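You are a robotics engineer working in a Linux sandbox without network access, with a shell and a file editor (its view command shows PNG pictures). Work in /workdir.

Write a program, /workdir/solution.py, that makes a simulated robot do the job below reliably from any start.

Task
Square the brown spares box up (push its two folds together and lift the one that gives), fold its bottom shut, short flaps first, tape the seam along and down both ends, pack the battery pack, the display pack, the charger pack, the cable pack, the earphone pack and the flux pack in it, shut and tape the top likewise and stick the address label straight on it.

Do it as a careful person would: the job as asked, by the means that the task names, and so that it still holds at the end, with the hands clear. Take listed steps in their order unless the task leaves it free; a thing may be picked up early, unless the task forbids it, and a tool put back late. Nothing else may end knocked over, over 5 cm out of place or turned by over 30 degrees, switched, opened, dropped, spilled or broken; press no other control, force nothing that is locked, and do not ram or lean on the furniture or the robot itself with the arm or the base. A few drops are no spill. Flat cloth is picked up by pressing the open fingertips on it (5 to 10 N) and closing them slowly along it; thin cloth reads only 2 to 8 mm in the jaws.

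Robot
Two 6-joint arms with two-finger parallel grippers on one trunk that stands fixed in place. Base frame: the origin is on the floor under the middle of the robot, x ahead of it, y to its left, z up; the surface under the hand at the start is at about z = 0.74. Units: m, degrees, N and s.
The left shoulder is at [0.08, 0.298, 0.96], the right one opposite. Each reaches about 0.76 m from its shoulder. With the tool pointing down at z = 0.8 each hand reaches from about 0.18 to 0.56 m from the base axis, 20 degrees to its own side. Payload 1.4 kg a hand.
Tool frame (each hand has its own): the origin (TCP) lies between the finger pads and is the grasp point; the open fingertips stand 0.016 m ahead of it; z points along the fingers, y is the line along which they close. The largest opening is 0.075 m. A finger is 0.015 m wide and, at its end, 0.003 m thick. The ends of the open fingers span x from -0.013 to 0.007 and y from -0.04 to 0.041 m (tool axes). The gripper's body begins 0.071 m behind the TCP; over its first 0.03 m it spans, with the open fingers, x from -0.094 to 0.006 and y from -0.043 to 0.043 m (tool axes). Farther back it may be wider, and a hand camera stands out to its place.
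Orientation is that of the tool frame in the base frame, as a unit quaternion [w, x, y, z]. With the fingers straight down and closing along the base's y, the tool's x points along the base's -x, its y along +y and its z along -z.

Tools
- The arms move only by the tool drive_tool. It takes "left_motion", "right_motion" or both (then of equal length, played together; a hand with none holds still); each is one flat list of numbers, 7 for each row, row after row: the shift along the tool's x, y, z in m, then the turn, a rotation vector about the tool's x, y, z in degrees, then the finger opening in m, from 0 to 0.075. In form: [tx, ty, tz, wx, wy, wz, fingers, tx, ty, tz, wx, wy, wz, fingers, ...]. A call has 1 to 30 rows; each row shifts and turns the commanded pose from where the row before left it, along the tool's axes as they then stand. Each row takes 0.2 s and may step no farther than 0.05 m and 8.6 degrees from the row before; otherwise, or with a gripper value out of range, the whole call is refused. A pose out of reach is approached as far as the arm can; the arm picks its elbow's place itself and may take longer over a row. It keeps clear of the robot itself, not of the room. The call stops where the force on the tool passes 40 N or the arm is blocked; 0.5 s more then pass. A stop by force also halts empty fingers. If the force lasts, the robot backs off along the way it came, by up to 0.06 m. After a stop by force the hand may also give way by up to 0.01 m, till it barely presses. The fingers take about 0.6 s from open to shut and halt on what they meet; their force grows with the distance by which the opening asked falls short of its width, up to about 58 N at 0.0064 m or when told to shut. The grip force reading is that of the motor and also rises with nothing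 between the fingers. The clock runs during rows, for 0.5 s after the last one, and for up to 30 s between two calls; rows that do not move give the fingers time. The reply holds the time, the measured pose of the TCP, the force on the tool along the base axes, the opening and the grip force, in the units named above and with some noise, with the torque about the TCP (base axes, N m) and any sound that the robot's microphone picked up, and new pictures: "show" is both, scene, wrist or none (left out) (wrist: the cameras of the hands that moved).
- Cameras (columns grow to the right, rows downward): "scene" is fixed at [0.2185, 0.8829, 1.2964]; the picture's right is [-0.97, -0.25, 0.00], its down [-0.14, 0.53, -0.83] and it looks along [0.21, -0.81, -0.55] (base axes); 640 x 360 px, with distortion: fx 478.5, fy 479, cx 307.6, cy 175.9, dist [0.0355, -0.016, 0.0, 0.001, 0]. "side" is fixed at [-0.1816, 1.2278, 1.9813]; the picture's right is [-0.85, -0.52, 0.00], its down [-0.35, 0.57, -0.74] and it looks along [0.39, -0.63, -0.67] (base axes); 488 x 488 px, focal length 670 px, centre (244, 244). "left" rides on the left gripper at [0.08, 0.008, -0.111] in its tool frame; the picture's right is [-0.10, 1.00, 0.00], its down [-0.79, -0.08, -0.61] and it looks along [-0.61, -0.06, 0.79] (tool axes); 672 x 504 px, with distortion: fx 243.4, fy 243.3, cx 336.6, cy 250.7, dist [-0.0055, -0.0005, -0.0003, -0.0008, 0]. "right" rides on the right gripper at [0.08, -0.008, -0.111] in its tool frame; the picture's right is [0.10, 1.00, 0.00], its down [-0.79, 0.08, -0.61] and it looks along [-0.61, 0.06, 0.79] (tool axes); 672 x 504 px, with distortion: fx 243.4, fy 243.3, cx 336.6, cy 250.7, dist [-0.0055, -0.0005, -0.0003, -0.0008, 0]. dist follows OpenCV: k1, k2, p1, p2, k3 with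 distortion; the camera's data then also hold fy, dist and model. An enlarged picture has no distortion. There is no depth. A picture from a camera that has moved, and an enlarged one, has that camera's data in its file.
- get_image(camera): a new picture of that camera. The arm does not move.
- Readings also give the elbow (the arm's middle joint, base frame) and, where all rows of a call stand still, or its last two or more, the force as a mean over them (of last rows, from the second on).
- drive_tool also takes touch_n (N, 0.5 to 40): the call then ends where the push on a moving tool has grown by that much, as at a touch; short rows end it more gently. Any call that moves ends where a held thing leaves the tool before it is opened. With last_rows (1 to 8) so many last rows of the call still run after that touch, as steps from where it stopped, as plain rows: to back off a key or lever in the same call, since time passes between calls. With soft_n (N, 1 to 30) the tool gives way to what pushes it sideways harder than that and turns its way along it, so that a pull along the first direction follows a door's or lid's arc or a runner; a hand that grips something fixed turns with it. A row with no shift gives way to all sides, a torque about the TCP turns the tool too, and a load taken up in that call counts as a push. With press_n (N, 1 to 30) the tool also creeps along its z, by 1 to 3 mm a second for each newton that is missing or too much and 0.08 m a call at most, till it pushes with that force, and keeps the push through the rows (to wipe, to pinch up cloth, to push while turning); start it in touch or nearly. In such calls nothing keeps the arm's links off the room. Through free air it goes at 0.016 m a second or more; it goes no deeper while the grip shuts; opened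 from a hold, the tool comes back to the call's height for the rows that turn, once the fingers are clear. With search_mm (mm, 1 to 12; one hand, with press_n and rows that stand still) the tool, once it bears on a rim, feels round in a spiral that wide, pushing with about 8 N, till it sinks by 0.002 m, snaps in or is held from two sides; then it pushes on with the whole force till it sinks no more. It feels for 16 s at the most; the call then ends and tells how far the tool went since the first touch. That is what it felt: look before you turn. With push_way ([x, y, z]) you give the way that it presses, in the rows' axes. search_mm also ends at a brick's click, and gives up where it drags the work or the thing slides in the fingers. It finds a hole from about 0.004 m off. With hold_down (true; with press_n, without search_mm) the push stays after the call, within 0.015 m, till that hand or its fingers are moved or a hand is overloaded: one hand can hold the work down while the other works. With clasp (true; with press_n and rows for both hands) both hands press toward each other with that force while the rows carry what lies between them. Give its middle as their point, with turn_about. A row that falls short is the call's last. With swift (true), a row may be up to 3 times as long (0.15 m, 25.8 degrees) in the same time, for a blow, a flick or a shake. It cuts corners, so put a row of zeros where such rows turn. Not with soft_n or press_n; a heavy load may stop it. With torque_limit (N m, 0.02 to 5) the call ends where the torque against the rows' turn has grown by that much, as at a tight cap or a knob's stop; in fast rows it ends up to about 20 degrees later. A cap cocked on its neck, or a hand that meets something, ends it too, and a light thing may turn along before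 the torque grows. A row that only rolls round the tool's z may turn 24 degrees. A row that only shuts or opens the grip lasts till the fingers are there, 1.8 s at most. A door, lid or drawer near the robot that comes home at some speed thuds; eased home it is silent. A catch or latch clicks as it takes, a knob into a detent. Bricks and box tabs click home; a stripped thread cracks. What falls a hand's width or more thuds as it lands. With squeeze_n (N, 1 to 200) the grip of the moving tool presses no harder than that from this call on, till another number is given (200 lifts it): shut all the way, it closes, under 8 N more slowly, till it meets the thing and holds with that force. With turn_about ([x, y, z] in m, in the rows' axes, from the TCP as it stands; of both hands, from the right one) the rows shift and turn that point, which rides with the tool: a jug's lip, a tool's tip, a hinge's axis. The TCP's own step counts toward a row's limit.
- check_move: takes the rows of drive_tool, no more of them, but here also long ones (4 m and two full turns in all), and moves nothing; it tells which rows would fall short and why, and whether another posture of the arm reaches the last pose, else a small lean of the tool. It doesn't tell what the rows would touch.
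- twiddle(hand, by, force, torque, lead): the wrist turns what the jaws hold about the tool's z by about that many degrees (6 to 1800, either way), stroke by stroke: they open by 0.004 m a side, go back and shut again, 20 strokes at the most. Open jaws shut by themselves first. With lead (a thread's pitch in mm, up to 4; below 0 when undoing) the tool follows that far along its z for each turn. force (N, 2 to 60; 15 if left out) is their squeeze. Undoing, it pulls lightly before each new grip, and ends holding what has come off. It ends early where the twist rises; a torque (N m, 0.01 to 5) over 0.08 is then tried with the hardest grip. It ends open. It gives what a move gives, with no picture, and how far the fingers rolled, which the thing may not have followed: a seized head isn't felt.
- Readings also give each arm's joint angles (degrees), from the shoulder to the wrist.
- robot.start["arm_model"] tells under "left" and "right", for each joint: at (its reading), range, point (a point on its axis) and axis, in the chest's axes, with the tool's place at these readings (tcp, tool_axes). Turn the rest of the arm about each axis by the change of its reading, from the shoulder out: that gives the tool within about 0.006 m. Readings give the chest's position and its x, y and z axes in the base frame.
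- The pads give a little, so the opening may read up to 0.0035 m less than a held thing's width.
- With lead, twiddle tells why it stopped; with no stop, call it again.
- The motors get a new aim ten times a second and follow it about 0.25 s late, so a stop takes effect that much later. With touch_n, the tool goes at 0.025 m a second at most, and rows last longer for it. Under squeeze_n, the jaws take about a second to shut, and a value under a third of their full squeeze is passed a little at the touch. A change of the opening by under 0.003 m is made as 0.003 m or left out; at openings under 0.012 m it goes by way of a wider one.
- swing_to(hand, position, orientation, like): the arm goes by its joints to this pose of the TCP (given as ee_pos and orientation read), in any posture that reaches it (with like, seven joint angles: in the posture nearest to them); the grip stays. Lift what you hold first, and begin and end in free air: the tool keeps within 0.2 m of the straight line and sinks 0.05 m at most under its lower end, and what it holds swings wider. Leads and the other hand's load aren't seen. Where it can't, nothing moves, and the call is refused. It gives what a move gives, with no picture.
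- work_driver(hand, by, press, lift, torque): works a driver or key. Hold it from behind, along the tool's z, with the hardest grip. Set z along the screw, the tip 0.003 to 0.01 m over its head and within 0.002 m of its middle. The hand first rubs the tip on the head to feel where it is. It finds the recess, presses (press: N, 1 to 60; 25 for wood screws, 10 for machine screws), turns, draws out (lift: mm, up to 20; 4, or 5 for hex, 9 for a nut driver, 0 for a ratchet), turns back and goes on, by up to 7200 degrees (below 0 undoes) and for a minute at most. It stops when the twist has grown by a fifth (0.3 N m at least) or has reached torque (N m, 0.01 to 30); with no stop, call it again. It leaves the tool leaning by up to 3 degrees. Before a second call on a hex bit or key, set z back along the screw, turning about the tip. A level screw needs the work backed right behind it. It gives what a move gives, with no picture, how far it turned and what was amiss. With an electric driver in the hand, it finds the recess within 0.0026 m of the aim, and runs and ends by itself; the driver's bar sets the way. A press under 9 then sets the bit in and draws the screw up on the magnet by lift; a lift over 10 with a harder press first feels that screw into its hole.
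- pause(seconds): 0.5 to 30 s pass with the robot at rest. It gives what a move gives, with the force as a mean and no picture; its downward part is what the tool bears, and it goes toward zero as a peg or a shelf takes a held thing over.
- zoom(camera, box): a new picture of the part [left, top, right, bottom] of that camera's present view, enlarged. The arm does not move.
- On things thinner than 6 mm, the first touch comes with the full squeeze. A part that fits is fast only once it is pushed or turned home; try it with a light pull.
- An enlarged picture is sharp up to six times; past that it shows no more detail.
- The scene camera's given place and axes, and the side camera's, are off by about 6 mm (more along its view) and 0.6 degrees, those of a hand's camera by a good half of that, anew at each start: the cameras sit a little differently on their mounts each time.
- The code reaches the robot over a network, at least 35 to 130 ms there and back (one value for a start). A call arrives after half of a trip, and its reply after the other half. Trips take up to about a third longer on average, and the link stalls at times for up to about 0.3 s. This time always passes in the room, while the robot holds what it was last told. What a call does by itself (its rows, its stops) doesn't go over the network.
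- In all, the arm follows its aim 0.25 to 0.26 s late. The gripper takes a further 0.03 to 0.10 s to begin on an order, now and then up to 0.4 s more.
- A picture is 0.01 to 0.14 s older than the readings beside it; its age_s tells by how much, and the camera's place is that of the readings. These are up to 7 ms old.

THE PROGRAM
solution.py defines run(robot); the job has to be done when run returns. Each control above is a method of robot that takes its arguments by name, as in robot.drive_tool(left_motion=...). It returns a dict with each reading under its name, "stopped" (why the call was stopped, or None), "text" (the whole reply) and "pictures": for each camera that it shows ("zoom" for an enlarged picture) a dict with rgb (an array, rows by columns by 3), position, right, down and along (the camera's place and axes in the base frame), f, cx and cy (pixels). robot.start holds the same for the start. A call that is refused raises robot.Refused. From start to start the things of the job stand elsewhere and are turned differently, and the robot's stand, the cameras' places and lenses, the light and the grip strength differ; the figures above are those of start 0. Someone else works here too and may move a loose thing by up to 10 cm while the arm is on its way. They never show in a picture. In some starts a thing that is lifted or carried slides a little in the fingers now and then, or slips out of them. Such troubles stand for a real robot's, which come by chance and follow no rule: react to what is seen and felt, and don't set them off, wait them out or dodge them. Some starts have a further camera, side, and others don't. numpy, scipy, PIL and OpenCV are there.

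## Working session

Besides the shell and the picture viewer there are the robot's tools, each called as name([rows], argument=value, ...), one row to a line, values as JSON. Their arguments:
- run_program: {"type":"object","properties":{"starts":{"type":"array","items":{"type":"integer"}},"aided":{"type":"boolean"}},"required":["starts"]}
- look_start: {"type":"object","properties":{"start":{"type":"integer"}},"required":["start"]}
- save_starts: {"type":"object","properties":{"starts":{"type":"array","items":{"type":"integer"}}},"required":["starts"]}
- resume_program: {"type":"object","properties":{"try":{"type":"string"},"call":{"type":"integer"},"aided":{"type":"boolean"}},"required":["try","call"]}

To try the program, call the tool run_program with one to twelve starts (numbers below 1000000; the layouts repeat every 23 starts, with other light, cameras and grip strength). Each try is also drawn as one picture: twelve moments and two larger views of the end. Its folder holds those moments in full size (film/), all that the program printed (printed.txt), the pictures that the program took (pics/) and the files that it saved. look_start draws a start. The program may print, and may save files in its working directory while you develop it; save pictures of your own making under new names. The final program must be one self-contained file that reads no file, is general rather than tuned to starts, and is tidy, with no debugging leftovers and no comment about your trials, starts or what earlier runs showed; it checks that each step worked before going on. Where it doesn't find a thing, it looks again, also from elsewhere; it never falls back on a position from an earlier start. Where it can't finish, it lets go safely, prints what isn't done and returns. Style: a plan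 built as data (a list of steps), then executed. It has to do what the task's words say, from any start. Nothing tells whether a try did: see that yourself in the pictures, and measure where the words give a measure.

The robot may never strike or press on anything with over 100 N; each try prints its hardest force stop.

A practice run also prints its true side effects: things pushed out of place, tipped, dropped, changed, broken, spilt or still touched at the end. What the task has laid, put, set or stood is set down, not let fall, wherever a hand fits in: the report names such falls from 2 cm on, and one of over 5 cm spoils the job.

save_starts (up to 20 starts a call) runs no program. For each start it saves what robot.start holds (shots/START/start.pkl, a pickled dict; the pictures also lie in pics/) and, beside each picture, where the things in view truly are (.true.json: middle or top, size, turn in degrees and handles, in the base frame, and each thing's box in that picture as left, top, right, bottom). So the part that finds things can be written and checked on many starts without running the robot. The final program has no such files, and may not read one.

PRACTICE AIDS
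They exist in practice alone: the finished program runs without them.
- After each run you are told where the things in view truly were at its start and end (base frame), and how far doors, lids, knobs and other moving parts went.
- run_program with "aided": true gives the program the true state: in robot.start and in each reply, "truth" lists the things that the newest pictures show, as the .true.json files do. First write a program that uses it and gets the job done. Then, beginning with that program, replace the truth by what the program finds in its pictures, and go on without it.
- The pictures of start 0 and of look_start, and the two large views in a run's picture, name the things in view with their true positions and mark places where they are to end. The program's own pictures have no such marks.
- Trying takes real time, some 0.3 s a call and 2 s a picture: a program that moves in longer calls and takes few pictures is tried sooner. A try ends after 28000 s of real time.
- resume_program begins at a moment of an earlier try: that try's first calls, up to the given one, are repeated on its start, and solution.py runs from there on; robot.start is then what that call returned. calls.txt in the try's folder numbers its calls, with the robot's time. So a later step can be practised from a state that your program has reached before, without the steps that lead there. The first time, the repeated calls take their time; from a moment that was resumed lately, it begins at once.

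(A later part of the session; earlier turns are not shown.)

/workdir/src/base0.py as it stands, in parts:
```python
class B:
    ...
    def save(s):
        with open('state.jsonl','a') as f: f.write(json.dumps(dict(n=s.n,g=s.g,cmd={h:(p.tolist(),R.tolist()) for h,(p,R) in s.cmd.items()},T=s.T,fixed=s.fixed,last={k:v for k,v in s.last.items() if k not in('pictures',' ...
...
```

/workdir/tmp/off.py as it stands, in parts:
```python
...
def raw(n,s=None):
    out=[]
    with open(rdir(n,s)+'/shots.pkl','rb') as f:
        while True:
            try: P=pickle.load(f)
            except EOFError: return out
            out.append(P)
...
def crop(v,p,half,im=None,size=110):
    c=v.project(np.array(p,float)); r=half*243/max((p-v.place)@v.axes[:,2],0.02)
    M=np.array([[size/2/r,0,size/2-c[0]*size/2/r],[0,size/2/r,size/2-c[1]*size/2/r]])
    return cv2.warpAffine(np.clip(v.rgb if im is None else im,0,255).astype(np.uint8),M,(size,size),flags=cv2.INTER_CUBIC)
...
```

```bash
cd /workdir && cat prog/g_gun.py prog/c_job.py
```

```text
# ---------------------------------------------------------------- handling the tape gun

HANDLE, ROLLER, GUN_WEIGHT = vec(-0.05, -0.019, 0.02), vec(0.1415, -0.0505, 0.029), 4.2
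Grip = namedtuple('Grip', 'way tilt slide depth', defaults=(0, 0, 0))
Grip.__doc__ = 'How the handle lies in the hand; way is 1 with the camera over the roll, -1 with it over the butt.'
TURNING, TAPING = Grip(-1, 0, -0.01, 0.005), Grip(1, 8)


def in_hand(grip):
    """The gun's axes and origin in the tool's frame."""
    axes = frame(sin(grip.tilt) * X - cos(grip.tilt) * Z, grip.way * X).T
    return axes, -axes @ (HANDLE + vec(grip.slide, 0, grip.depth))


def gun_goal(grip, place, axes, point):
    """The goal that brings a point of the gun to a place, with the gun turned to these axes."""
    own, origin = in_hand(grip)
    return Goal(place, axes @ own.T, None, None, origin + own @ point)


def gun_lying(grip, pose):
    axes = rotation(pose[2] * Z)
    return gun_goal(grip, level(pose, TABLE) + axes @ HANDLE, axes, HANDLE)


def holds_gun(job):
    return 0.016 < job.right.width < 0.028


def bear(job, grip):
    """Allows for the gun's weight and size in the right hand, or for none."""
    job.grip, job.right.load, job.right.bulk = grip, None, HULL
    if grip:
        axes, origin = in_hand(grip)
        job.right.load, job.right.bulk = (GUN_WEIGHT, origin + axes @ vec(0.035, 0, 0.029)), np.vstack([HULL, origin + np.concatenate(GUN_OUTLINE) @ axes.T])


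def check_grip(job):
    """Measures from the hub of the roll how the gun lies in the hand now. False if it has slid too far for taping."""
    view, (place, axes) = job.picture(job.right), job.right.chain(job.right.angles)[2:]

    def hub(tilt, slide, depth, aside):
        own, origin = in_hand(Grip(1, tilt, slide, depth))
        return [place + (origin + (GUN_SHAPE[1] + aside * Y) @ own.T) @ axes.T]

    for slip in (0, 1, 2, -1):
        guess = vec(*job.grip[1:], 0) + slip * vec(13, 0, 0.007, 0)
        fit = align([view], hub, guess, (10, 0.01, 0.002, 0.002), scarlet, (60, 40, 22, 14, 8, 5, 3, 3))
        log('grip', fit.values, fit.share, fit.count, job.right.width)
        if holds_gun(job) and fit.share > 0.5:
            bear(job, Grip(1, *fit.values[:3]))
            return abs(job.grip.tilt - TAPING.tilt) < 9 and abs(job.grip.slide) < 0.012
    return False


def locate_gun(job):
    job.gun = job.sight(job.right, GUN_SHAPE, scarlet, job.gun, range(-180, 180, 8), GRID[..., 0] > 0)
    log('gun', job.gun, DEV['T'] and (DEV['T']['red tape gun']['centre'], DEV['T']['red tape gun']['yaw'], DEV['T']['red tape gun']['tilt']))
    return job.gun


def gun_in_reach(job, grip, pose, margin=1):
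    return all(job.right.margin(raised(gun_lying(grip, pose), height), job.wall) > margin for height in (0, 0.06, 0.12))


def take_gun(job, grip):
    """Lifts the gun by its handle from where it was last seen. False if it is not held."""
    body, arm = job.body, job.right
    goal = gun_lying(grip, job.gun)._replace(opening=0.05)
    if job.hover({arm: goal}) and body.move({arm: raised(goal, 0.07)}):
        fit = align([job.picture(arm)], lambda *pose: placed(GUN_SHAPE, *pose), job.gun, (0.01, 0.01, 2), scarlet)
        log('close', fit[:4])
        if fit.share > 0.45 and norm((fit.values - job.gun)[:2]) < 0.012:
            goal = gun_lying(grip, fit.values)._replace(opening=0.05)
            if body.move({arm: raised(goal, 0.035)}) and body.move({arm: goal}, 0.01) and body.grip(arm, 0, squeeze_n=200) and holds_gun(job):
                rep('grip', arm)
                bear(job, grip)
                body.move({arm: raised(goal, 0.11)._replace(opening=0)}, 0.02)
                rep('lifted', arm)
                if holds_gun(job):
                    return True
    bear(job, None)
    body.grip(arm, 0.05)
    job.rise(arm)
    return False


def lay_gun(job, pose):
    """Lays the held gun on the table. False if it slipped out on the way."""
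    body, arm, goal = job.body, job.right, gun_lying(TAPING if job.grip.way > 0 else TURNING, pose)
    if holds_gun(job):
        job.hover({arm: goal})
    for height, step in ((0.1, 0.03), (0.035, 0.02), (0.003, 0.008)):
        if holds_gun(job):
            body.move({arm: raised(goal, height)}, step)
            rep(height, arm)
    laid = holds_gun(job)
    job.gun = pose if laid else vec(*arm.at(in_hand(job.grip)[1])[:2], pose[2])
    bear(job, None)
    body.move({arm: arm.goal()}, rows=3)
    rep('down', arm)
    body.grip(arm, 0.045)
    body.move({arm: raised(arm.goal(), 0.06 * laid)}, 0.02)
    job.rise(arm)
    return laid


def gun_berth(job):
    """A pose for the gun, clear of the box's places, in which the hand can take it either way round."""
    boxes = [solid for pose in (CROSSWISE, FOR_TAPE, for_packing(job)) for solid in placed(tube(90, [0] * 8), *site(job, *pose))]
    room = distance_to(footprint(boxes, 0.012) | (job.fixed & (job.depth > 0)))
    outline = np.concatenate([patch(-0.15, -0.04, -0.048, 0.012), patch(0, 0.148, -0.055, -0.015), disc(0.039, 0.0075, 0.048, 0, 0)[:24]])
    places, choices = GRID[25:130:2, 35:160:2].reshape(-1, 3), []
    for yaw in [*range(-130, -25, 10), *range(40, 135, 10)]:
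        gap = sample(room, cells(places[:, None] + outline @ rotation(-yaw * Z))).min(1)
        support = sample(job.depth.astype(np.float32), cells(places[:, None] + 0.03 * heading(yaw)))[:, 0]
        cost = np.linalg.norm(places - level(job.gun, 0), axis=1) + abs(yaw) / 1000 - 20 * np.minimum(gap, 0.035) - 20 * np.minimum(support, 0.07)
        choices += [(cost[k], *places[k, :2], yaw) for k in np.flatnonzero((gap > 0.008) & (support > 0.045))]
    for _, *pose in sorted(choices):
        if all(gun_in_reach(job, grip, vec(*pose), 9) for grip in (TAPING, TURNING)):
            return vec(*pose)
    raise Trouble('there is no room to turn the tape gun')


def move_gun(job, pose):
    """Lays the gun at this pose, by way of its berth if no one grip reaches there."""
    laid = False
    for _ in range(8):
        miss = locate_gun(job) - pose
        if laid and norm(miss[:2]) < 0.02 and abs(wrap(miss[2])) < 12:
            return
        grip = max((TURNING, TAPING), key=lambda grip: (gun_in_reach(job, grip, job.gun), gun_in_reach(job, grip, pose)))
        laid = take_gun(job, grip) and lay_gun(job, pose if grip is TURNING else job.berth)
    raise Trouble('the tape gun does not get to its place')


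def turn_gun(job):
    """Lays the gun so that the hand can take it the way round that taping needs."""
    job.home, job.berth = locate_gun(job), gun_berth(job)
    log('berth', job.berth)
    move_gun(job, job.berth)


def return_gun(job):
    move_gun(job, job.home)
# ---------------------------------------------------------------- the job


class Job:
    """What is known about the things on the table, and the ways to look at them."""

    def __init__(self, robot):
        self.body = Body(robot)
        self.left, self.right = self.arms = self.body.arms
        self.stock = {arm: Viewpoints(arm) for arm in self.arms}
        self.survey = []
        self.box = self.middle = self.grip = self.carried = None
        self.flaps, self.floor = np.zeros(8), LOW_CLEAR

    def box_outline(self):
        return box_shape(self.middle, self.flaps, *self.box)

    def picture(self, arm):
        return View(arm, self.body.call('get_image', camera=arm.name)['pictures'][arm.name])

    def look(self, targets, avoid=(), floor=None):
        """Takes each hand to where it sees its points, and a picture there."""
        floor = floor or self.floor
        self.body.rise(*targets, height=floor + 0.01)
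        self.body.swing({arm: self.stock[arm].best(points, floor, avoid=[view.reading for view in avoid if view.arm is arm])
                         for arm, points in targets.items()}, floor)
        return [self.picture(arm) for arm in targets]

    def hover(self, goals):
        return self.body.hover(goals, self.floor + 0.01)

    def rise(self, *arms):
        return self.body.rise(*arms, height=self.floor + 0.01)

    def park(self, *arms):
        """Takes the hands up and out to their own sides."""
        if arms:
            self.hover({arm: Goal(vec(0.3, 0.28 * arm.side, 0.98), frame(0.35 * X - Z, -X)) for arm in arms})

    def sight(self, arm, shape, colour, pose, yaws, region):
        """Looks at a thing where it was last seen, and farther round if it is not there."""
        views = []
        for reach in (0.04, 0.13, 0.13, 0.3):
            around = patch(-reach, reach, -reach, reach) + level(pose, 0)
            for _ in range(2):
                views += self.look({arm: around}, views)
            found = find(views, shape, colour, region & (range_from(pose) < reach + 0.16), yaws)
            if found is not None:
                return found
        raise Trouble('it is not where it was')


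def balance(views, measure, tint):
    """Sets each camera's colour cast so that what is measured in its views has this tint, as a rule."""
    for arm in {view.arm for view in views}:
        arm.cast = arm.cast + np.median(np.hstack([measure(view).reshape(3, -1) for view in views if view.arm is arm]), 1) - tint


def find(views, shape, colour, region, yaws):
    """The place and yaw of a thing that lies on the table within the region, or None."""
    low, high = np.concatenate(shape).min(0), np.concatenate(shape).max(0)
    body = printed(colour) if low[2] == 0 else colour
    image = plan_view(views, body, TABLE + high[2]) * region
    if body is not colour:
        tinted = cv2.GaussianBlur(plan_view(views, colour, TABLE + high[2] / 2), (0, 0), 0.015 / CELL)
        image = image * plan_view(views, body, TABLE + 0.003) * ramp(tinted, 0.05, 0.25)
    for _ in range(3):
        guess, score = find_shape(image, shape, yaws)
        turns = (0, 90) if 0 < abs((high - low) @ (X - Y)) < 0.035 else (0,)
        fit = max((align(views, lambda *pose: placed(shape, *pose), guess + turn * Z, (0.015, 0.015, 20), body, (20, 14, 8, 5, 3, 3), spacing=4)
                   for turn in turns), key=lambda fit: fit.share)
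        log('find', colour.__name__, guess, score, fit.values, fit.share, fit.count)
        if score > 0.15 and fit.share > 0.6 and fit.count > 15:
            return fit.values
        image = image * ~footprint(placed(shape, *guess), 0.01)
    return None


def calibrate(job):
    """Finds the flat box, and from many views of it the errors of the joints and camera mounts."""
    for arm in job.arms:
        arm.opening = 0
    views, middle = [], patch(0.2, 0.66, -0.26, 0.3)
    for _ in range(2):
        views += job.look({arm: middle for arm in job.arms}, views, CLEAR)
    balance(views, lambda view: view.tints()[:, 440:500, 300:400], GRIPPER_TINT)
    rough = find_shape(plan_view(views, brown, TABLE + 0.008), lying_tube(0, 0, 0, 2), range(-150, 30, 4))[0]
    fit = align(views, lying_tube, (*rough, 2), (0.02, 0.02, 5, 0.01), brown, (30, 22, 14, 8, 5, 3, 3))
    log('rough', rough, fit[:4])
    corners = lying_tube(*fit.values).reshape(-1, 3)
    corners = corners[cv2.convexHull(corners[:, :2].astype(np.float32), returnPoints=False)[:, 0]]
    for k in range(10):
        ends = {arm: corners[corners[:, 1] * arm.side > fit.values[1] * arm.side] for arm in job.arms}
        views += job.look({arm: corners if k < 5 else ends[arm] for arm in job.arms}, views)
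    inside = placed([patch(-0.15, 0.15, -0.09, 0.09, 0.008)], *fit.values[:3])[0][None]
    balance(views, lambda view: view.tints_at(inside), CARD_TINT)
    fit = align(views, lying_tube, fit.values, (0.02, 0.02, 5, 0.01), brown, (30, 22, 14, 8, 5))
    fit = align(views, lying_tube, fit.values, (1e-4, 1e-4, 0.02, 0.01), brown, (30, 22, 14, 8, 5, 3, 3), learn=True)
    log('fine', fit[:4])
    job.survey, job.box = views, fit.values


def fixtures(job, top):
    """The cells that are off the table or under something that is not to be moved."""
    movable = [placed(pack_shape(PACKS[name]), *pose)[0] for name, pose in job.packs.items()]
    taken = (top < 0.6) & ~footprint([*movable, *lying_tube(*job.box), *placed(GUN_OUTLINE, *job.gun)], 0.025) & job.table
    return ~job.table | (GRID[..., 1] > 0.6) | (cv2.morphologyEx(taken.astype(np.uint8), cv2.MORPH_OPEN, np.ones((11, 11))) > 0)


def survey(job):
    """Looks over the table till its edges, the tape gun, the label and all packs are found."""
    views, sides = [], {job.left: patch(0.2, 0.75, 0.05, 0.6), job.right: patch(0.22, 0.78, -0.5, 0)}
    for _ in range(3):
        for _ in range(3):
            views += job.look(sides, views, CLEAR)
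        seen = job.survey + views
        top = plan_view(seen, cream, TABLE)
        near, way = find_edge(top, [vec(x, 0, 0) for x in np.arange(0.11, 0.48, 0.002)], 0, 0.42)
        side, left = find_edge(top, [near + 0.3 * way + y * Y for y in np.arange(-0.64, -0.3, 0.002)], 90, 0.27)
        job.edge, job.wall, job.depth = near[0], side[1], (GRID - near) @ way
        job.table = (job.depth > 0) & (job.depth < 0.65) & ((GRID - side) @ left > 0)
        job.gun = find(seen, GUN_SHAPE, scarlet, job.table & (GRID[..., 1] < 0.1), range(-180, 180, 8))
        job.label = find(seen, LABEL_SHAPE, white, job.table & (GRID[..., 1] < job.wall + 0.26), range(-180, 0, 10))
        if job.gun is not None and job.label is not None:
            job.loose = job.table & (job.depth < 0.5) & (GRID[..., 1] > job.wall + 0.25) & (GRID[..., 1] < 0.66)
            job.loose &= ~footprint(placed(GUN_SHAPE, *job.gun), 0.04)
            job.packs = {name: find(seen, pack_shape(pack), pack.colour, job.loose, range(0, 180, 15)) for name, pack in PACKS.items()}
            log('survey', job.edge, job.wall, job.gun, job.label, job.packs)
            if all(pose is not None for pose in job.packs.values()):
                job.fixed = fixtures(job, top)
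                return
        job.survey = []
    raise Trouble('the tape gun, the label or a pack was not found')
```

```bash
cd /workdir && sed -n '/==== 22 /,$p' runs/085_start3/log.txt | grep -v "\] find " | cut -c1-150 | head -60; echo; sed -n '/==== 22 /,$p' runs/081_start1/log.txt | grep -v "\] find \|side 90" | cut -c1-150 | head -50
```

```text
[858] ==== 22 tape the top  clock 1196
[863] gun [0.3958 -0.2932 49.34] ((0.388 -0.298 0.769) 49 0)
[867] close ([0.3928 -0.2952 49.26] [0.002062 0.001824 0.3254] 0.9118 93)
[870] grip r tip [0.376 -0.342 0.74] e [0 2 -4] F (-4.6 0.3 13.6) g 0.0218
[871] lifted r tip [0.382 -0.345 0.844] e [6 -1 -11] F (-1.4 0.8 -6.1) g 0.0218
[872] grip [7.097 0.0005207 -0.0002475 -0.0001685] 0.7833 47 0.0218
[877] grip [6.35 0.001018 -0.0004562 -0.0002351] 0.9355 58 0.0218
[881] low T: c=[0.4397 -0.02565 0.79] front=[0.48, 0.04, 0.79] yaw=-33.0 tilt=90 th=[88.5] FB=90 FT=52 KB=90 KT=52 LB=91 LT=94 RT=88
[882] press l tip [0.434 -0.01 0.871] e [1 -0 -0] F (-0.1 -0.2 4.6) g 0.0698
[883] press l tip [0.43 -0.007 0.853] e [-4 2 -8] F (0.7 0.3 7.6) g 0.06
[884] press l tip [0.428 -0.007 0.84] e [-5 2 -11] F (-0.4 0 16.3) g 0.0494
[885] press l tip [0.427 -0.006 0.834] e [-6 4 -7] F (-4.7 3.5 23.6) g 0.0451
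[886] press l tip [0.426 -0.005 0.832] e [-7 5 -9] F (-5.9 4.7 24.2) g 0.0451
[888] grip [6.566 0.001726 -0.000642 -1.126e-05] 0.9672 59 0.0218
[889] GUN centre [1 -2 -7] handle [3 -5 -7] roller~ [-2 2 -7] box shift [-7 -10] -33 90 0
[890] side 0 lean 0 at [143 -73] miss [11 -3] N 0 [0 0] 
[891] side 0 lean 0 at [142 -75] miss [13 -0] N 0 [2.3 -2.2] 
[892] side 0 lean 0 at [141 -66] miss [4 -1] N 0 [4.8 -4.2] 
[893] side 0 lean 0 at [135 -70] miss [8 4] N 0 [5 -4.9] 
[894] side 0 lean 0 at [129 -70] miss [8 4] N 2 [5 -5] 
[895] side 0 lean 0 at [126 -70] miss [8 4] N 4 [5 -5] 
[896] side 0 lean 0 at [123 -69] miss [7 4] N 6 [5 -5] rip
[897] side 0 lean 0 at [123 -65] miss [8 4] N 5.5 [5 -5] 
[898] side 0 lean 0 at [123 -60] miss [8 5] N 5.5 [5 -5] 
[899] side 0 lean 0 at [124 -55] miss [8 5] N 5.5 [5 -5] 
[900] side 0 lean 0 at [124 -51] miss [9 5] N 5.5 [5 -5] rip
[901] side 0 lean 0 at [124 -45] miss [8 5] N 5.5 [5 -5] 
[902] TEXT (heard: snap, rip)
[902] side 0 lean 0 at [124 -40] miss [8 5] N 5.5 [5 -5] rip
[902] FAULT the tape has parted too soon
[905] GUN centre [-0 -1 -10] handle [1 -2 -10] roller~ [-2 0 -10] box shift [-7 -10] -33 90 0
[912] TEXT (heard: snap)
[914] 0.1 r tip [0.374 -0.342 0.832] e [-2 3 -12] F (-0.1 -0.5 -1.7) g 0.0218
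[915] 0.035 r tip [0.374 -0.343 0.769] e [-2 2 -11] F (0 -0.5 -1.6) g 0.0218
[916] 0.003 r tip [0.38 -0.344 0.741] e [4 1 -6] F (-0.3 -0.2 2.9) g 0.0218
[917] down r tip [0.379 -0.345 0.741] e [3 0 -6] F (0 0.7 -1) g 0.0218
[926] standing [0.451 -0.02141 -32.28 91.54] (0.6594 0.706) 413 T: c=[0.4427 -0.02765 0.79] front=[0.483, 0.038, 0.79] yaw=-33.0 tilt=90 th=[88.5] FT=
[931] gun [0.3978 -0.2932 50.12] ((0.39 -0.298 0.769) 50 0)
[935] close ([0.3952 -0.2961 50.16] [0.002066 0.00183 0.3245] 0.9192 91)
[938] grip r tip [0.38 -0.342 0.741] e [1 3 -4] F (-2.3 -0.1 13.8) g 0.0218
[939] lifted r tip [0.385 -0.345 0.843] e [5 -0 -11] F (-0.2 0 -5.6) g 0.0218
[940] grip [7.803 0.001416 -0.0002212 -8.449e-05] 0.7759 45 0.0218
[945] grip [6.724 0.00209 -0.000424 -0.0001699] 0.9 54 0.0218
[949] low T: c=[0.4427 -0.02765 0.79] front=[0.483, 0.038, 0.79] yaw=-33.0 tilt=90 th=[88.5] FT=53 KT=53 LT=93 RT=88
[950] press l tip [0.434 -0.011 0.869] e [0 -0 -2] F (0.3 0.3 3.1) g 0.0706
[951] press l tip [0.43 -0.01 0.852] e [-4 1 -9] F (-0.4 -0.4 7.8) g 0.0595
[952] press l tip [0.43 -0.008 0.84] e [-4 3 -11] F (-1.5 0.6 14.6) g 0.0502
[953] press l tip [0.428 -0.007 0.836] e [-6 3 -5] F (-5.1 3.6 23.1) g 0.0449
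[954] press l tip [0.426 -0.005 0.83] e [-8 5 -11] F (-8.8 5.5 27.7) g 0.0449
[956] grip [7.009 0.002251 -0.0005519 -0.0001252] 0.9167 55 0.0218
[957] GUN centre [-0 -2 -6] handle [2 -6 -7] roller~ [-3 4 -4] box shift [-6 -10] -33 90 0
[958] side 0 lean 0 at [142 -75] miss [13 -3] N 0 [0 0] 
[959] side 0 lean 0 at [141 -76] miss [14 0] N 0 [2.7 -2.4] 
[960] side 0 lean 0 at [140 -67] miss [5 1] N 0 [5 -4.5] 
[961] side 0 lean 0 at [134 -72] miss [10 5] N 0 [5 -5] 
[962] side 0 lean 0 at [130 -71] miss [9 5] N 2 [5 -5] 
[963] side 0 lean 0 at [128 -71] miss [9 4] N 4 [5 -5] 
[964] side 0 lean 0 at [125 -71] miss [9 4] N 6 [5 -5] rip
[965] side 0 lean 0 at [125 -65] miss [8 3] N 5.5 [5 -5] 
[966] side 0 lean 0 at [125 -59] miss [7 4] N 5.5 [5 -5] 

[894] ==== 22 tape the top  clock 1250
[899] gun [0.4364 -0.2912 50.86] ((0.435 -0.294 0.769) 51 0)
[903] close ([0.4325 -0.2932 50.75] [0.001877 0.001816 0.3389] 0.9479 91)
[906] grip r tip [0.418 -0.341 0.743] e [1 1 -1] F (0.6 0.5 3.2) g 0.0218
[907] lifted r tip [0.419 -0.342 0.853] e [2 -0 -1] F (0.1 0.5 -6.6) g 0.0218
[908] grip [10.32 0.0007839 -0.0001422 -0.001321] 0.8361 51 0.0218
[913] grip [9.171 0.001828 -0.0001145 -0.001055] 1 63 0.0218
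[917] low T: c=[0.4538 -0.02042 0.79] front=[0.496, 0.044, 0.79] yaw=-34.0 tilt=90 th=[89.2] FB=90 FT=51 KB=90 KT=51 LB=91 LT=94 RT=88
[918] press l tip [0.438 -0.002 0.872] e [-3 3 1] F (-0.9 0.1 3.7) g 0.0702
[919] press l tip [0.436 0.001 0.855] e [-5 6 -6] F (0.1 0.4 7.7) g 0.0602
[920] press l tip [0.434 0 0.838] e [-6 5 -13] F (0.3 -0.4 11.8) g 0.0496
[921] press l tip [0.434 0.002 0.836] e [-6 7 -5] F (-5.6 3.4 23.4) g 0.0442
[922] press l tip [0.432 0.003 0.83] e [-9 8 -11] F (-8.5 6 26.6) g 0.0442
[924] grip [8.564 0.001571 -8.821e-05 -0.001276] 1 64 0.0218
[925] GUN centre [4 -0 -5] handle [5 0 -5] roller~ [2 -0 -5] box shift [-2 -5] -34 90 0
[926] side 0 lean 0 at [139 -69] miss [7 2] N 0 [0 0] 
[927] side 0 lean 0 at [139 -68] miss [6 1] N 0 [0.9 -0.5] 
[928] side 0 lean 0 at [137 -64] miss [2 1] N 0 [1.8 -1] 
[929] side 0 lean 0 at [134 -62] miss [0 -1] N 0 [2 -1.1] 
[930] side 0 lean 0 at [125 -62] miss [0 0] N 2 [2.3 -1.4] 
[931] side 0 lean 0 at [123 -61] miss [-1 1] N 4 [2.3 -1.4] 
[932] side 0 lean 0 at [120 -61] miss [-1 -0] N 6 [2.2 -1.3] rip
[933] side 0 lean 0 at [120 -58] miss [1 0] N 5.5 [2.1 -1.3] 
[934] side 0 lean 0 at [120 -52] miss [0 0] N 5.5 [2.3 -1.3] rip
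[935] side 0 lean 0 at [120 -50] miss [3 1] N 5.5 [2.2 -1.3] 
[936] TEXT (heard: snap, rip)
[936] side 0 lean 0 at [120 -42] miss [0 1] N 5.5 [2.7 -1.6] rip
[937] side 0 lean 0 at [120 -38] miss [1 1] N 5.5 [2.6 -1.4] 
[938] side 0 lean 0 at [120 -33] miss [1 1] N 5.5 [2.7 -1.4] rip
[939] side 0 lean 0 at [120 -27] miss [0 0] N 5.5 [2.8 -1.4] 
[940] side 0 lean 0 at [120 -24] miss [2 0] N 5.5 [2.7 -1.3] 
[941] side 0 lean 0 at [120 -17] miss [-0 0] N 5.5 [2.9 -1.4] 
[942] side 0 lean 0 at [120 -12] miss [0 0] N 5.5 [2.8 -1.3] rip
[943] grip [8.272 0.001429 -0.0001202 -0.000945] 1 64 0.0218
[944] GUN centre [7 -1 -7] handle [6 -1 -7] roller~ [8 -1 -7] box shift [-2 -5] -34 90 0
[945] glide [121 24] [118 20] 
[946] glide [93 18] [96 16] 
[957] GUN centre [4 0 -5] handle [4 0 -5] roller~ [4 0 -5] box shift [-1 -5] -34 90 0
[962] press l tip [0.477 0.042 0.839] e [-3 4 -2] F (1 1.1 2.6) g 0
[963] press l tip [0.478 0.043 0.839] e [-3 4 -2] F (3.6 -0.8 7.8) g 0
[964] press l tip [0.477 0.043 0.836] e [-4 5 -5] F (0.7 1.2 15) g 0
[965] grip [8.535 0.001516 -6.92e-05 -0.0011] 1 64 0.0218
[966] GUN centre [3 -0 -4] handle [4 1 -4] roller~ [2 -2 -4] box shift [-1 -5] -34 90 0
[973] grip [8.284 0.001314 -5.586e-05 -0.0009332] 1 64 0.0218
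[974] GUN centre [6 2 -4] handle [5 2 -6] roller~ [8 2 -1] box shift [-1 -5] -34 90 0
[981] grip [8.471 0.001414 -2.989e-05 -0.0006317] 1 64 0.0218
[982] GUN centre [8 3 -3] handle [7 4 -5] roller~ [10 2 0] box shift [-1 -5] -34 90 0
[985] glide [-146 14] [-138 12] 
[986] glide [-140 -14] [-134 -13] 
[987] side 180 lean 61 at [-134 -14] miss [1 4] N 2 [0.4 0.8] 
```

```bash
cd /workdir && cat tmp/off.py | head -70; cat tmp/p.py; ls runs/081_start1 runs/085_start3; tail -30 runs/081_start1/printed.txt | cut -c1-250
```

```text
"""offline access to the program and to a run's pictures"""
import glob,pickle,os,sys,json,time
exec(''.join(open(f).read() for f in sorted(glob.glob('/workdir/prog/?_*.py'))))
np.set_printoptions(suppress=True,precision=4,linewidth=200)
def log(*a): print(*[np.round(x,4) if isinstance(x,(float,np.ndarray)) else x for x in a])
def rdir(n,s=None): return sorted(glob.glob(f'/workdir/runs/{n:03d}_start{"*" if s is None else s}'))[0]
def raw(n,s=None):
    out=[]
    with open(rdir(n,s)+'/shots.pkl','rb') as f:
        while True:
            try: P=pickle.load(f)
            except EOFError: return out
            out.append(P)
def rgb(P): return cv2.imdecode(P['jpg'],1)
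def views(n,s=None,sel=lambda P:True,errors_from=-1):
    R=raw(n,s); arms={'left':Arm('left',1),'right':Arm('right',-1)}; out=[]
    for P in R:
        if P['cam'] in arms and not P['zoom'] and sel(P):
            a=arms[P['cam']]; a.__dict__.update(P["arms"][a.name]); a.errors=np.r_[a.errors,np.zeros(18-len(a.errors))]; v=View(a,dict(P,rgb=rgb(P))); v.n=P['n']; v.truth={t['name'].replace('brown spares ',''):t for t in P['truth'] or []}; out.append(v)
    for a in arms.values(): a.__dict__.update(R[errors_from]["arms"][a.name]); a.errors=np.r_[a.errors,np.zeros(18-len(a.errors))]
    for v in out: v.locate()
    return out
def truth(V):
    T={}
    for v in V: T.update(v.truth)
    return T
def tile(ims,cols,w=None,labels=None,out='/workdir/tmp/m.png'):
    ims=[np.clip(i,0,255).astype(np.uint8) for i in ims]; ims=[np.dstack([i]*3) if i.ndim==2 else i for i in ims]
    w=w or ims[0].shape[1]; ims=[cv2.resize(i,(w,round(w*i.shape[0]/i.shape[1])),interpolation=cv2.INTER_AREA if w<i.shape[1] else cv2.INTER_CUBIC) for i in ims]; h=max(i.shape[0] for i in ims)
    ims=[np.ascontiguousarray(np.pad(i,((0,h-i.shape[0]),(0,0),(0,0)))) for i in ims]
    for i,l in zip(ims,labels or []): cv2.putText(i,str(l),(3,13),0,0.45,(255,255,0))
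    while len(ims)%cols: ims.append(ims[0]*0)
    cv2.imwrite(out,np.vstack([np.hstack(ims[i:i+cols]) for i in range(0,len(ims),cols)])[...,::-1])
def draw(v,solids,im=None,col=(0,255,0)):
    im=np.ascontiguousarray(np.clip(v.rgb,0,255).astype(np.uint8)) if im is None else im
    for s in solids:
        p=v.project(np.asarray(s)); cv2.polylines(im,[np.round(cv2.convexHull(np.clip(p,-3000,3000).astype(np.float32))*8).astype(np.int32)],True,col,1,cv2.LINE_AA,3)
    return im
def up(im): return im[::-1,::-1]
if os.path.exists('/workdir/tmp/m.png'): os.remove('/workdir/tmp/m.png')
import warnings; warnings.simplefilter('ignore')
def mosaic(V,z,res=0.003,x=(0.1,0.9),y=(-0.62,0.68)):
    G=np.stack(np.meshgrid(np.arange(*x,res),np.arange(*y,res),z,indexing='ij'),-1)[:,:,0]; S=[]
    for v in V:
        im,ok=v.spread_out(v.rgb,G); ok&=np.linalg.norm(G-v.place,axis=2)<3*(v.place[2]-z); ok&=(G-v.place)@v.axes[:,2]>0.05
        S.append(np.where(ok[...,None],im,np.nan))
    im=np.clip(up(np.nan_to_num(np.nanmedian(S,0))),0,255).astype(np.uint8).copy()
    for a in np.arange(np.ceil(x[0]*10)/10,x[1],0.1): cv2.putText(im,f'-{a:.1f}',(0,int((x[1]-a)/res)+3),0,0.33,(255,0,0))
    for a in np.arange(np.ceil(y[0]*10)/10,y[1],0.1): cv2.putText(im,f'|{a:.1f}',(int((y[1]-a)/res)-1,im.shape[0]-4),0,0.33,(255,0,0))
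    return im
SURVEYS=[(60,s) for s in (0,1,2,4,5,6,8,9,10,11)]
def crop(v,p,half,im=None,size=110):
    c=v.project(np.array(p,float)); r=half*243/max((p-v.place)@v.axes[:,2],0.02)
    M=np.array([[size/2/r,0,size/2-c[0]*size/2/r],[0,size/2/r,size/2-c[1]*size/2/r]])
    return cv2.warpAffine(np.clip(v.rgb if im is None else im,0,255).astype(np.uint8),M,(size,size),flags=cv2.INTER_CUBIC)
def sees(v,p): return sample(v.clear,v.project(np.array(p,float))[None,None])[0,0]>0 and (p-v.place)@v.axes[:,2]>0.05

exec(open('/workdir/tmp/lay.py').read().split("\n",1)[1].split("if __name__")[0].replace('def truth','def truth0').replace('V(','vec(').replace('az(','heading('))
def survey(r,s):
    V=views(r,s)[:30]; T={**truth0(s),**truth(V)}; t=T['box']; u=heading(t['yaw']); w=cross(Z,u); c=vec(*t['centre'])+0.075*u
    for v in V: v.arm.cast=np.zeros(3)
    P=np.array([[c+a*u+b*w+0.008*Z for a in np.linspace(-.15,.15,4) for b in np.linspace(-.09,.09,4)]]); balance(V,lambda v:v.tints_at(P),CARD_TINT); return V,T
import base64,zlib
def saved(n,s=None,step=None):
    L=[l.split() for l in open(rdir(n,s)+'/state.txt')]; l=[l for l in L if step is None or l[0]==str(step)][-1]
    return pickle.loads(zlib.decompress(base64.b64decode(l[2])))
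#!/usr/bin/env python3
"""p.py RUN[:START] cols width [a:b | index | cam | n=a-b]"""
exec(open('/workdir/tmp/off.py').read())
r=sys.argv[1].split(':'); R=raw(int(r[0]),r[1] if len(r)>1 else None); S=R
for s in sys.argv[4:]:
    if s.startswith('n='): a,b=s[2:].split('-'); S=[P for P in S if int(a)<=P['n']<=int(b)]
    elif ':' in s: S=S[slice(*[int(x) if x else None for x in s.split(':')])]
    elif s[0].isdigit(): S=[P for P in S if P['n'] in map(int,s.split(','))]
    elif s=='zoom': S=[P for P in S if P['zoom']]
    else: S=[P for P in S if P['cam'] in s.split(',')]
print(len(R),len(S)); tile([rgb(P) for P in S],int(sys.argv[2]),int(sys.argv[3]),[f"{P['n']} {P['cam']}" for P in S])
runs/081_start1:
calls.txt
film.png
log.txt
printed.txt
solution.py
state.txt

runs/085_start3:
calls.txt
film
film.png
log.txt
pics
printed.txt
shots.pkl
solution.py
state.txt
TROUBLE the label does not lie flat and straight
```

```bash
cd /workdir && for d in runs/08[1-5]_*; do n=$(grep -c snap $d/log.txt); [ $n -gt 0 ] && { echo "## $d"; grep -A1 "snap\|==== 22\|==== 9 " $d/log.txt | grep -v "^--\|\] gun \|find" | cut -c1-110 | head -9; }; done 2>/dev/null | head -120
```

```text
## runs/081_start0
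[317] ==== 9 tape the bottom  clock 479.6
[426] TEXT (heard: snap)
[426] side 180 lean 38 at [-115 -58] miss [3 2] N 5 [0.5 0.3] 
## runs/081_start1
[291] ==== 9 tape the bottom  clock 408.2
[402] TEXT (heard: snap)
[402] side 180 lean 38 at [-121 -59] miss [6 -3] N 5 [0.2 -0.3] 
[894] ==== 22 tape the top  clock 1250
[936] TEXT (heard: snap, rip)
[936] side 0 lean 0 at [120 -42] miss [0 1] N 5.5 [2.7 -1.6] rip
[997] TEXT (heard: snap, rip)
[997] side 180 lean 58 at [-130 -51] miss [0 -1] N 5 [1 1.4] rip
[1005] TEXT (heard: snap)
## runs/081_start17
[350] ==== 9 tape the bottom  clock 498.4
[464] TEXT (heard: snap, rip)
[464] side 180 lean 61 at [-125 -22] miss [-9 6] N 6 [0.2 0.2] rip
[480] TEXT (heard: snap)
[480] side 180 lean 38 at [-114 -56] miss [5 -4] N 5 [-1.1 0.1] 
## runs/085_start10
[322] ==== 9 tape the bottom  clock 495.2
[431] TEXT (heard: snap)
[431] side 180 lean 38 at [-116 -57] miss [4 -2] N 5 [0.9 0.6] 
## runs/085_start11
[329] ==== 9 tape the bottom  clock 464.7
[437] TEXT (heard: snap)
[437] side 180 lean 42 at [-125 -63] miss [-1 1] N 5 [1.3 0.8] 
## runs/085_start17
[332] ==== 9 tape the bottom  clock 513.6
[441] TEXT (heard: snap)
[441] side 180 lean 38 at [-116 -56] miss [4 -2] N 5 [1.4 0.6] 
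## runs/085_start20
[327] ==== 9 tape the bottom  clock 483.1
[435] TEXT (heard: snap)
[435] side 180 lean 42 at [-118 -63] miss [-0 2] N 5 [0.5 -0.1] 
[926] ==== 22 tape the top  clock 1302
[966] TEXT (heard: snap, rip)
[966] side 0 lean 0 at [123 -44] miss [2 0] N 5.5 [2.8 -1.2] rip
[968] TEXT (heard: snap)
[969] GUN centre [-0 0 -9] handle [2 -1 -9] roller~ [-3 2 -9] box shift [-5 -1] -32 90 0
[1029] TEXT (heard: snap, rip)
## runs/085_start21
[348] ==== 9 tape the bottom  clock 504.2
[458] TEXT (heard: snap)
[458] side 180 lean 42 at [-123 -60] miss [1 0] N 5 [0.8 0.5] 
[952] ==== 22 tape the top  clock 1349
[994] TEXT (heard: snap, rip)
[994] side 0 lean 0 at [124 -40] miss [3 1] N 5.5 [2.3 -1.1] rip
[996] TEXT (heard: snap)
[997] GUN centre [-0 4 -10] handle [3 6 -9] roller~ [-4 1 -12] box shift [-8 -6] -33 90 0
[1071] TEXT (heard: snap, rip)
## runs/085_start3
[291] ==== 9 tape the bottom  clock 415.6
[400] TEXT (heard: snap)
[400] side 180 lean 42 at [-125 -62] miss [-2 1] N 5 [1.3 0.5] 
[858] ==== 22 tape the top  clock 1196
[902] TEXT (heard: snap, rip)
[902] side 0 lean 0 at [124 -40] miss [8 5] N 5.5 [5 -5] rip
[912] TEXT (heard: snap)
[914] 0.1 r tip [0.374 -0.342 0.832] e [-2 3 -12] F (-0.1 -0.5 -1.7) g 0.0218
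[970] TEXT (heard: snap, rip)
## runs/085_start6
[350] ==== 9 tape the bottom  clock 514.5
[459] TEXT (heard: snap)
[459] side 180 lean 42 at [-114 -59] miss [-1 5] N 5 [0.5 -0.1] 
[992] ==== 22 tape the top  clock 1407
[1033] TEXT (heard: snap, rip)
[1033] side 0 lean 0 at [123 -37] miss [0 0] N 5.5 [2.8 -2.2] rip
[1043] TEXT (heard: snap)
[1044] 0.1 r tip [0.299 -0.271 0.842] e [-8 0 -2] F (-0.1 -0.2 -1.2) g 0.0219
[1097] TEXT (heard: snap, rip)
## runs/085_start7
[356] ==== 9 tape the bottom  clock 555.4
[464] TEXT (heard: snap)
[464] side 180 lean 42 at [-117 -63] miss [-1 3] N 5 [0.6 -0.3] 
```

```bash
cd /workdir && grep -n "snap" -A1 runs/085_start20/log.txt | cut -c1-120 | tail -22; python3 - <<'E'
exec(open('/workdir/tmp/off.py').read())
R=raw(85,20)
print([(P['n'],P['cam'],P['zoom']) for P in R if P['n']>920])
print(sorted({t['name'] for P in R for t in P['truth'] or []}))
E
```

```text
248:[435] TEXT (heard: snap)
249-[435] side 180 lean 42 at [-118 -63] miss [-0 2] N 5 [0.5 -0.1] 
--
438:[966] TEXT (heard: snap, rip)
439-[966] side 0 lean 0 at [123 -44] miss [2 0] N 5.5 [2.8 -1.2] rip
--
441:[968] TEXT (heard: snap)
442-[969] GUN centre [-0 0 -9] handle [2 -1 -9] roller~ [-3 2 -9] box shift [-5 -1] -32 90 0
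--
473:[1029] TEXT (heard: snap, rip)
474-[1029] side 0 lean 0 at [123 -43] miss [1 -0] N 5.5 [3.2 -2] rip
--
477:[1039] TEXT (heard: snap)
478-[1040] 0.1 r tip [0.339 -0.203 0.841] e [-5 -3 -3] F (1.1 -0.4 -2.9) g 0.0218
--
508:[1092] TEXT (heard: snap, rip)
509-[1092] side 0 lean 0 at [123 -43] miss [1 0] N 5.5 [2.5 -1.5] rip
--
511:[1094] TEXT (heard: snap)
512-[1095] GUN centre [-1 1 -7] handle [0 -0 -8] roller~ [-2 2 -6] box shift [-4 -0] -32 90 0
[(922, 'left', False), (923, 'right', False), (925, 'left', False), (926, 'right', False), (929, 'right', False), (931, 'right', False), (934, 'right', False), (939, 'right', False), (943, 'right', False), (946, 'scene', False), (947, 'side', False), (954, 'right', False), (955, 'side', False), (969, 'side', False), (970, 'scene', True), (985, 'left', False), (986, 'right', False), (988, 'left', False), (989, 'right', False), (992, 'right', False), (994, 'right', False), (997, 'right', False), (1002, 'right', False), (1006, 'right', False), (1009, 'scene', False), (1010, 'side', False), (1017, 'right', False), (1018, 'side', False), (1032, 'side', False), (1033, 'scene', True), (1048, 'left', False), (1049, 'right', False), (1051, 'left', False), (1052, 'right', False), (1055, 'right', False), (1057, 'right', False), (1060, 'right', False), (1065, 'right', False), (1069, 'right', False), (1072, 'scene', False), (1073, 'side', False), (1080, 'right', False), (1081, 'side', False), (1095, 'side', False), (1096, 'scene', True), (1111, 'left', False), (1112, 'right', False), (1114, 'left', False), (1115, 'right', False), (1116, 'scene', False), (1117, 'side', False)]
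['address label', 'battery pack', 'brown spares box', 'brown spares box back bottom flap', 'brown spares box back top flap', 'brown spares box back wall', 'brown spares box front bottom flap', 'brown spares box front top flap', 'brown spares box inside', 'brown spares box left bottom flap', 'brown spares box left top flap', 'brown spares box left wall', 'brown spares box right bottom flap', 'brown spares box right top flap', 'brown spares box right wall', 'cable pack', 'carton leaflet', 'charger pack', 'cracked display', 'display pack', 'earphone pack', 'flux pack', 'label feeder', 'red front shell', 'red tape gun', 'rubber keypad', 'yellow scrap tray']
```

```bash
cd /workdir && tmp/p.py 85:20 3 520 954,970,986,989,1017,1115
```

```text
311 6
```

View /workdir/tmp/m.png

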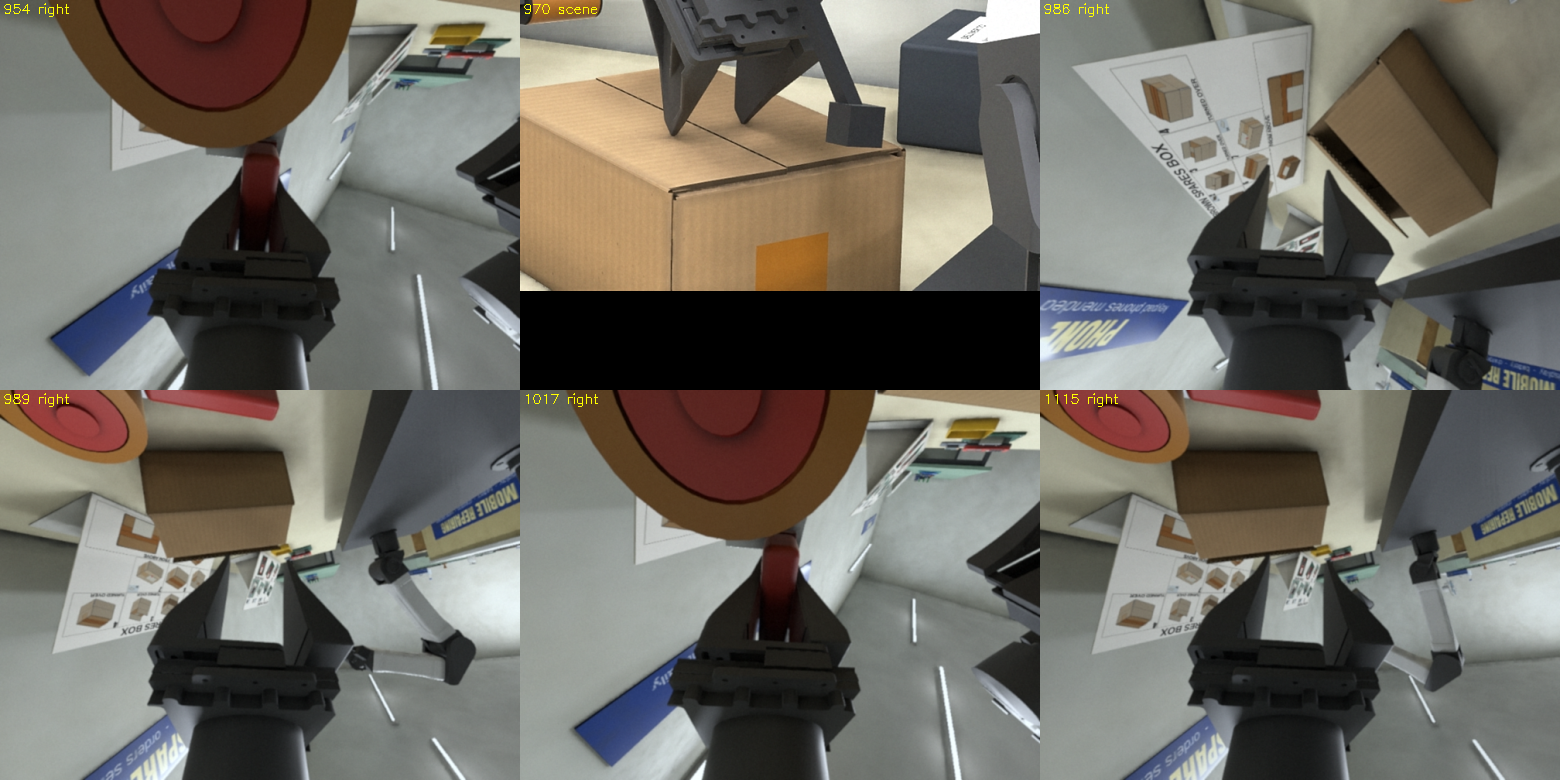

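```bash
cd /workdir && sed -n '/\[985\]/,$p' runs/081_start1/log.txt | grep -v "\] find " | cut -c1-150 | head -30; python3 -c "
from PIL import Image
im=Image.open('runs/081_start1/film.png'); print(im.size); w,h=im.size; im.crop((0,int(h*0.55),w,h)).save('tmp/m.png')"
```

```text
[985] glide [-146 14] [-138 12] 
[986] glide [-140 -14] [-134 -13] 
[987] side 180 lean 61 at [-134 -14] miss [1 4] N 2 [0.4 0.8] 
[988] side 180 lean 61 at [-131 -16] miss [-0 2] N 4 [0.7 1.3] 
[989] side 180 lean 61 at [-130 -18] miss [-2 1] N 6 [0.8 1.5] rip
[990] GUN centre [3 4 -4] handle [4 4 -6] roller~ [2 4 -1] box shift [-1 -5] -34 90 0
[992] side 180 lean 61 at [-131 -21] miss [1 -1] N 5 [0.8 1.6] 
[993] side 180 lean 61 at [-131 -26] miss [2 -0] N 5 [0.9 1.6] rip
[994] side 180 lean 61 at [-131 -33] miss [1 -1] N 5 [1.1 1.8] 
[995] side 180 lean 61 at [-131 -40] miss [0 -1] N 5 [1.2 1.7] 
[996] side 180 lean 60 at [-131 -46] miss [0 -1] N 5 [1.1 1.6] rip
[997] TEXT (heard: snap, rip)
[997] side 180 lean 58 at [-130 -51] miss [0 -1] N 5 [1 1.4] rip
[998] side 180 lean 56 at [-130 -59] miss [-1 -0] N 5 [1 1.2] 
[999] side 180 lean 55 at [-130 -64] miss [-1 -0] N 5 [0.8 1.1] 
[1000] grip [8.24 0.001047 -5.812e-05 -0.0008764] 1 64 0.0218
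[1001] GUN centre [3 4 -5] handle [4 4 -6] roller~ [2 4 -4] box shift [-1 -5] -34 90 0
[1002] side 180 lean 50 at [-129 -62] miss [2 0] N 5 [0.6 0.8] 
[1003] side 180 lean 46 at [-128 -64] miss [-1 0] N 5 [1.2 1.4] 
[1004] side 180 lean 42 at [-128 -64] miss [-0 -1] N 5 [1 1.2] 
[1005] TEXT (heard: snap)
[1005] side 180 lean 38 at [-128 -60] miss [4 -3] N 5 [0.8 0.9] 
[1008] GUN centre [5 2 -8] handle [4 4 -9] roller~ [6 -1 -6] box shift [-1 -5] -34 90 0
[1019] down r tip [0.409 -0.347 0.744] e [1 -3 1] F (-2.3 0.2 2.1) g 0.0218
[1028] standing [0.4564 -0.01582 -33.44 90.83] (0.7239) 485 T: c=[0.4548 -0.01942 0.79] front=[0.497, 0.045, 0.79] yaw=-34.0 tilt=90 th=[89.2] FT=90 K
[1028] done T: c=[0.4548 -0.01942 0.79] front=[0.497, 0.045, 0.79] yaw=-34.0 tilt=90 th=[89.2] FT=90 KT=90 LT=94 RT=92 cpu 2.17
[1028] ==== 23 turn the box for the label  clock 1396
[1033] shoved l tip [0.394 0.133 0.804] e [3 0 6] F (-3.5 3.6 0.7) g 0
[1033] shoved r tip [0.425 -0.092 0.794] e [-5 0 -4] F (5.3 -6.2 -1.5) g 0
[1035]  T: c=[0.4111 0.01592 0.79] front=[0.487, 0.029, 0.79] yaw=-81.0 tilt=90 th=[89.2] FT=90 KT=90 LT=94 RT=92
(1280, 1000)
```

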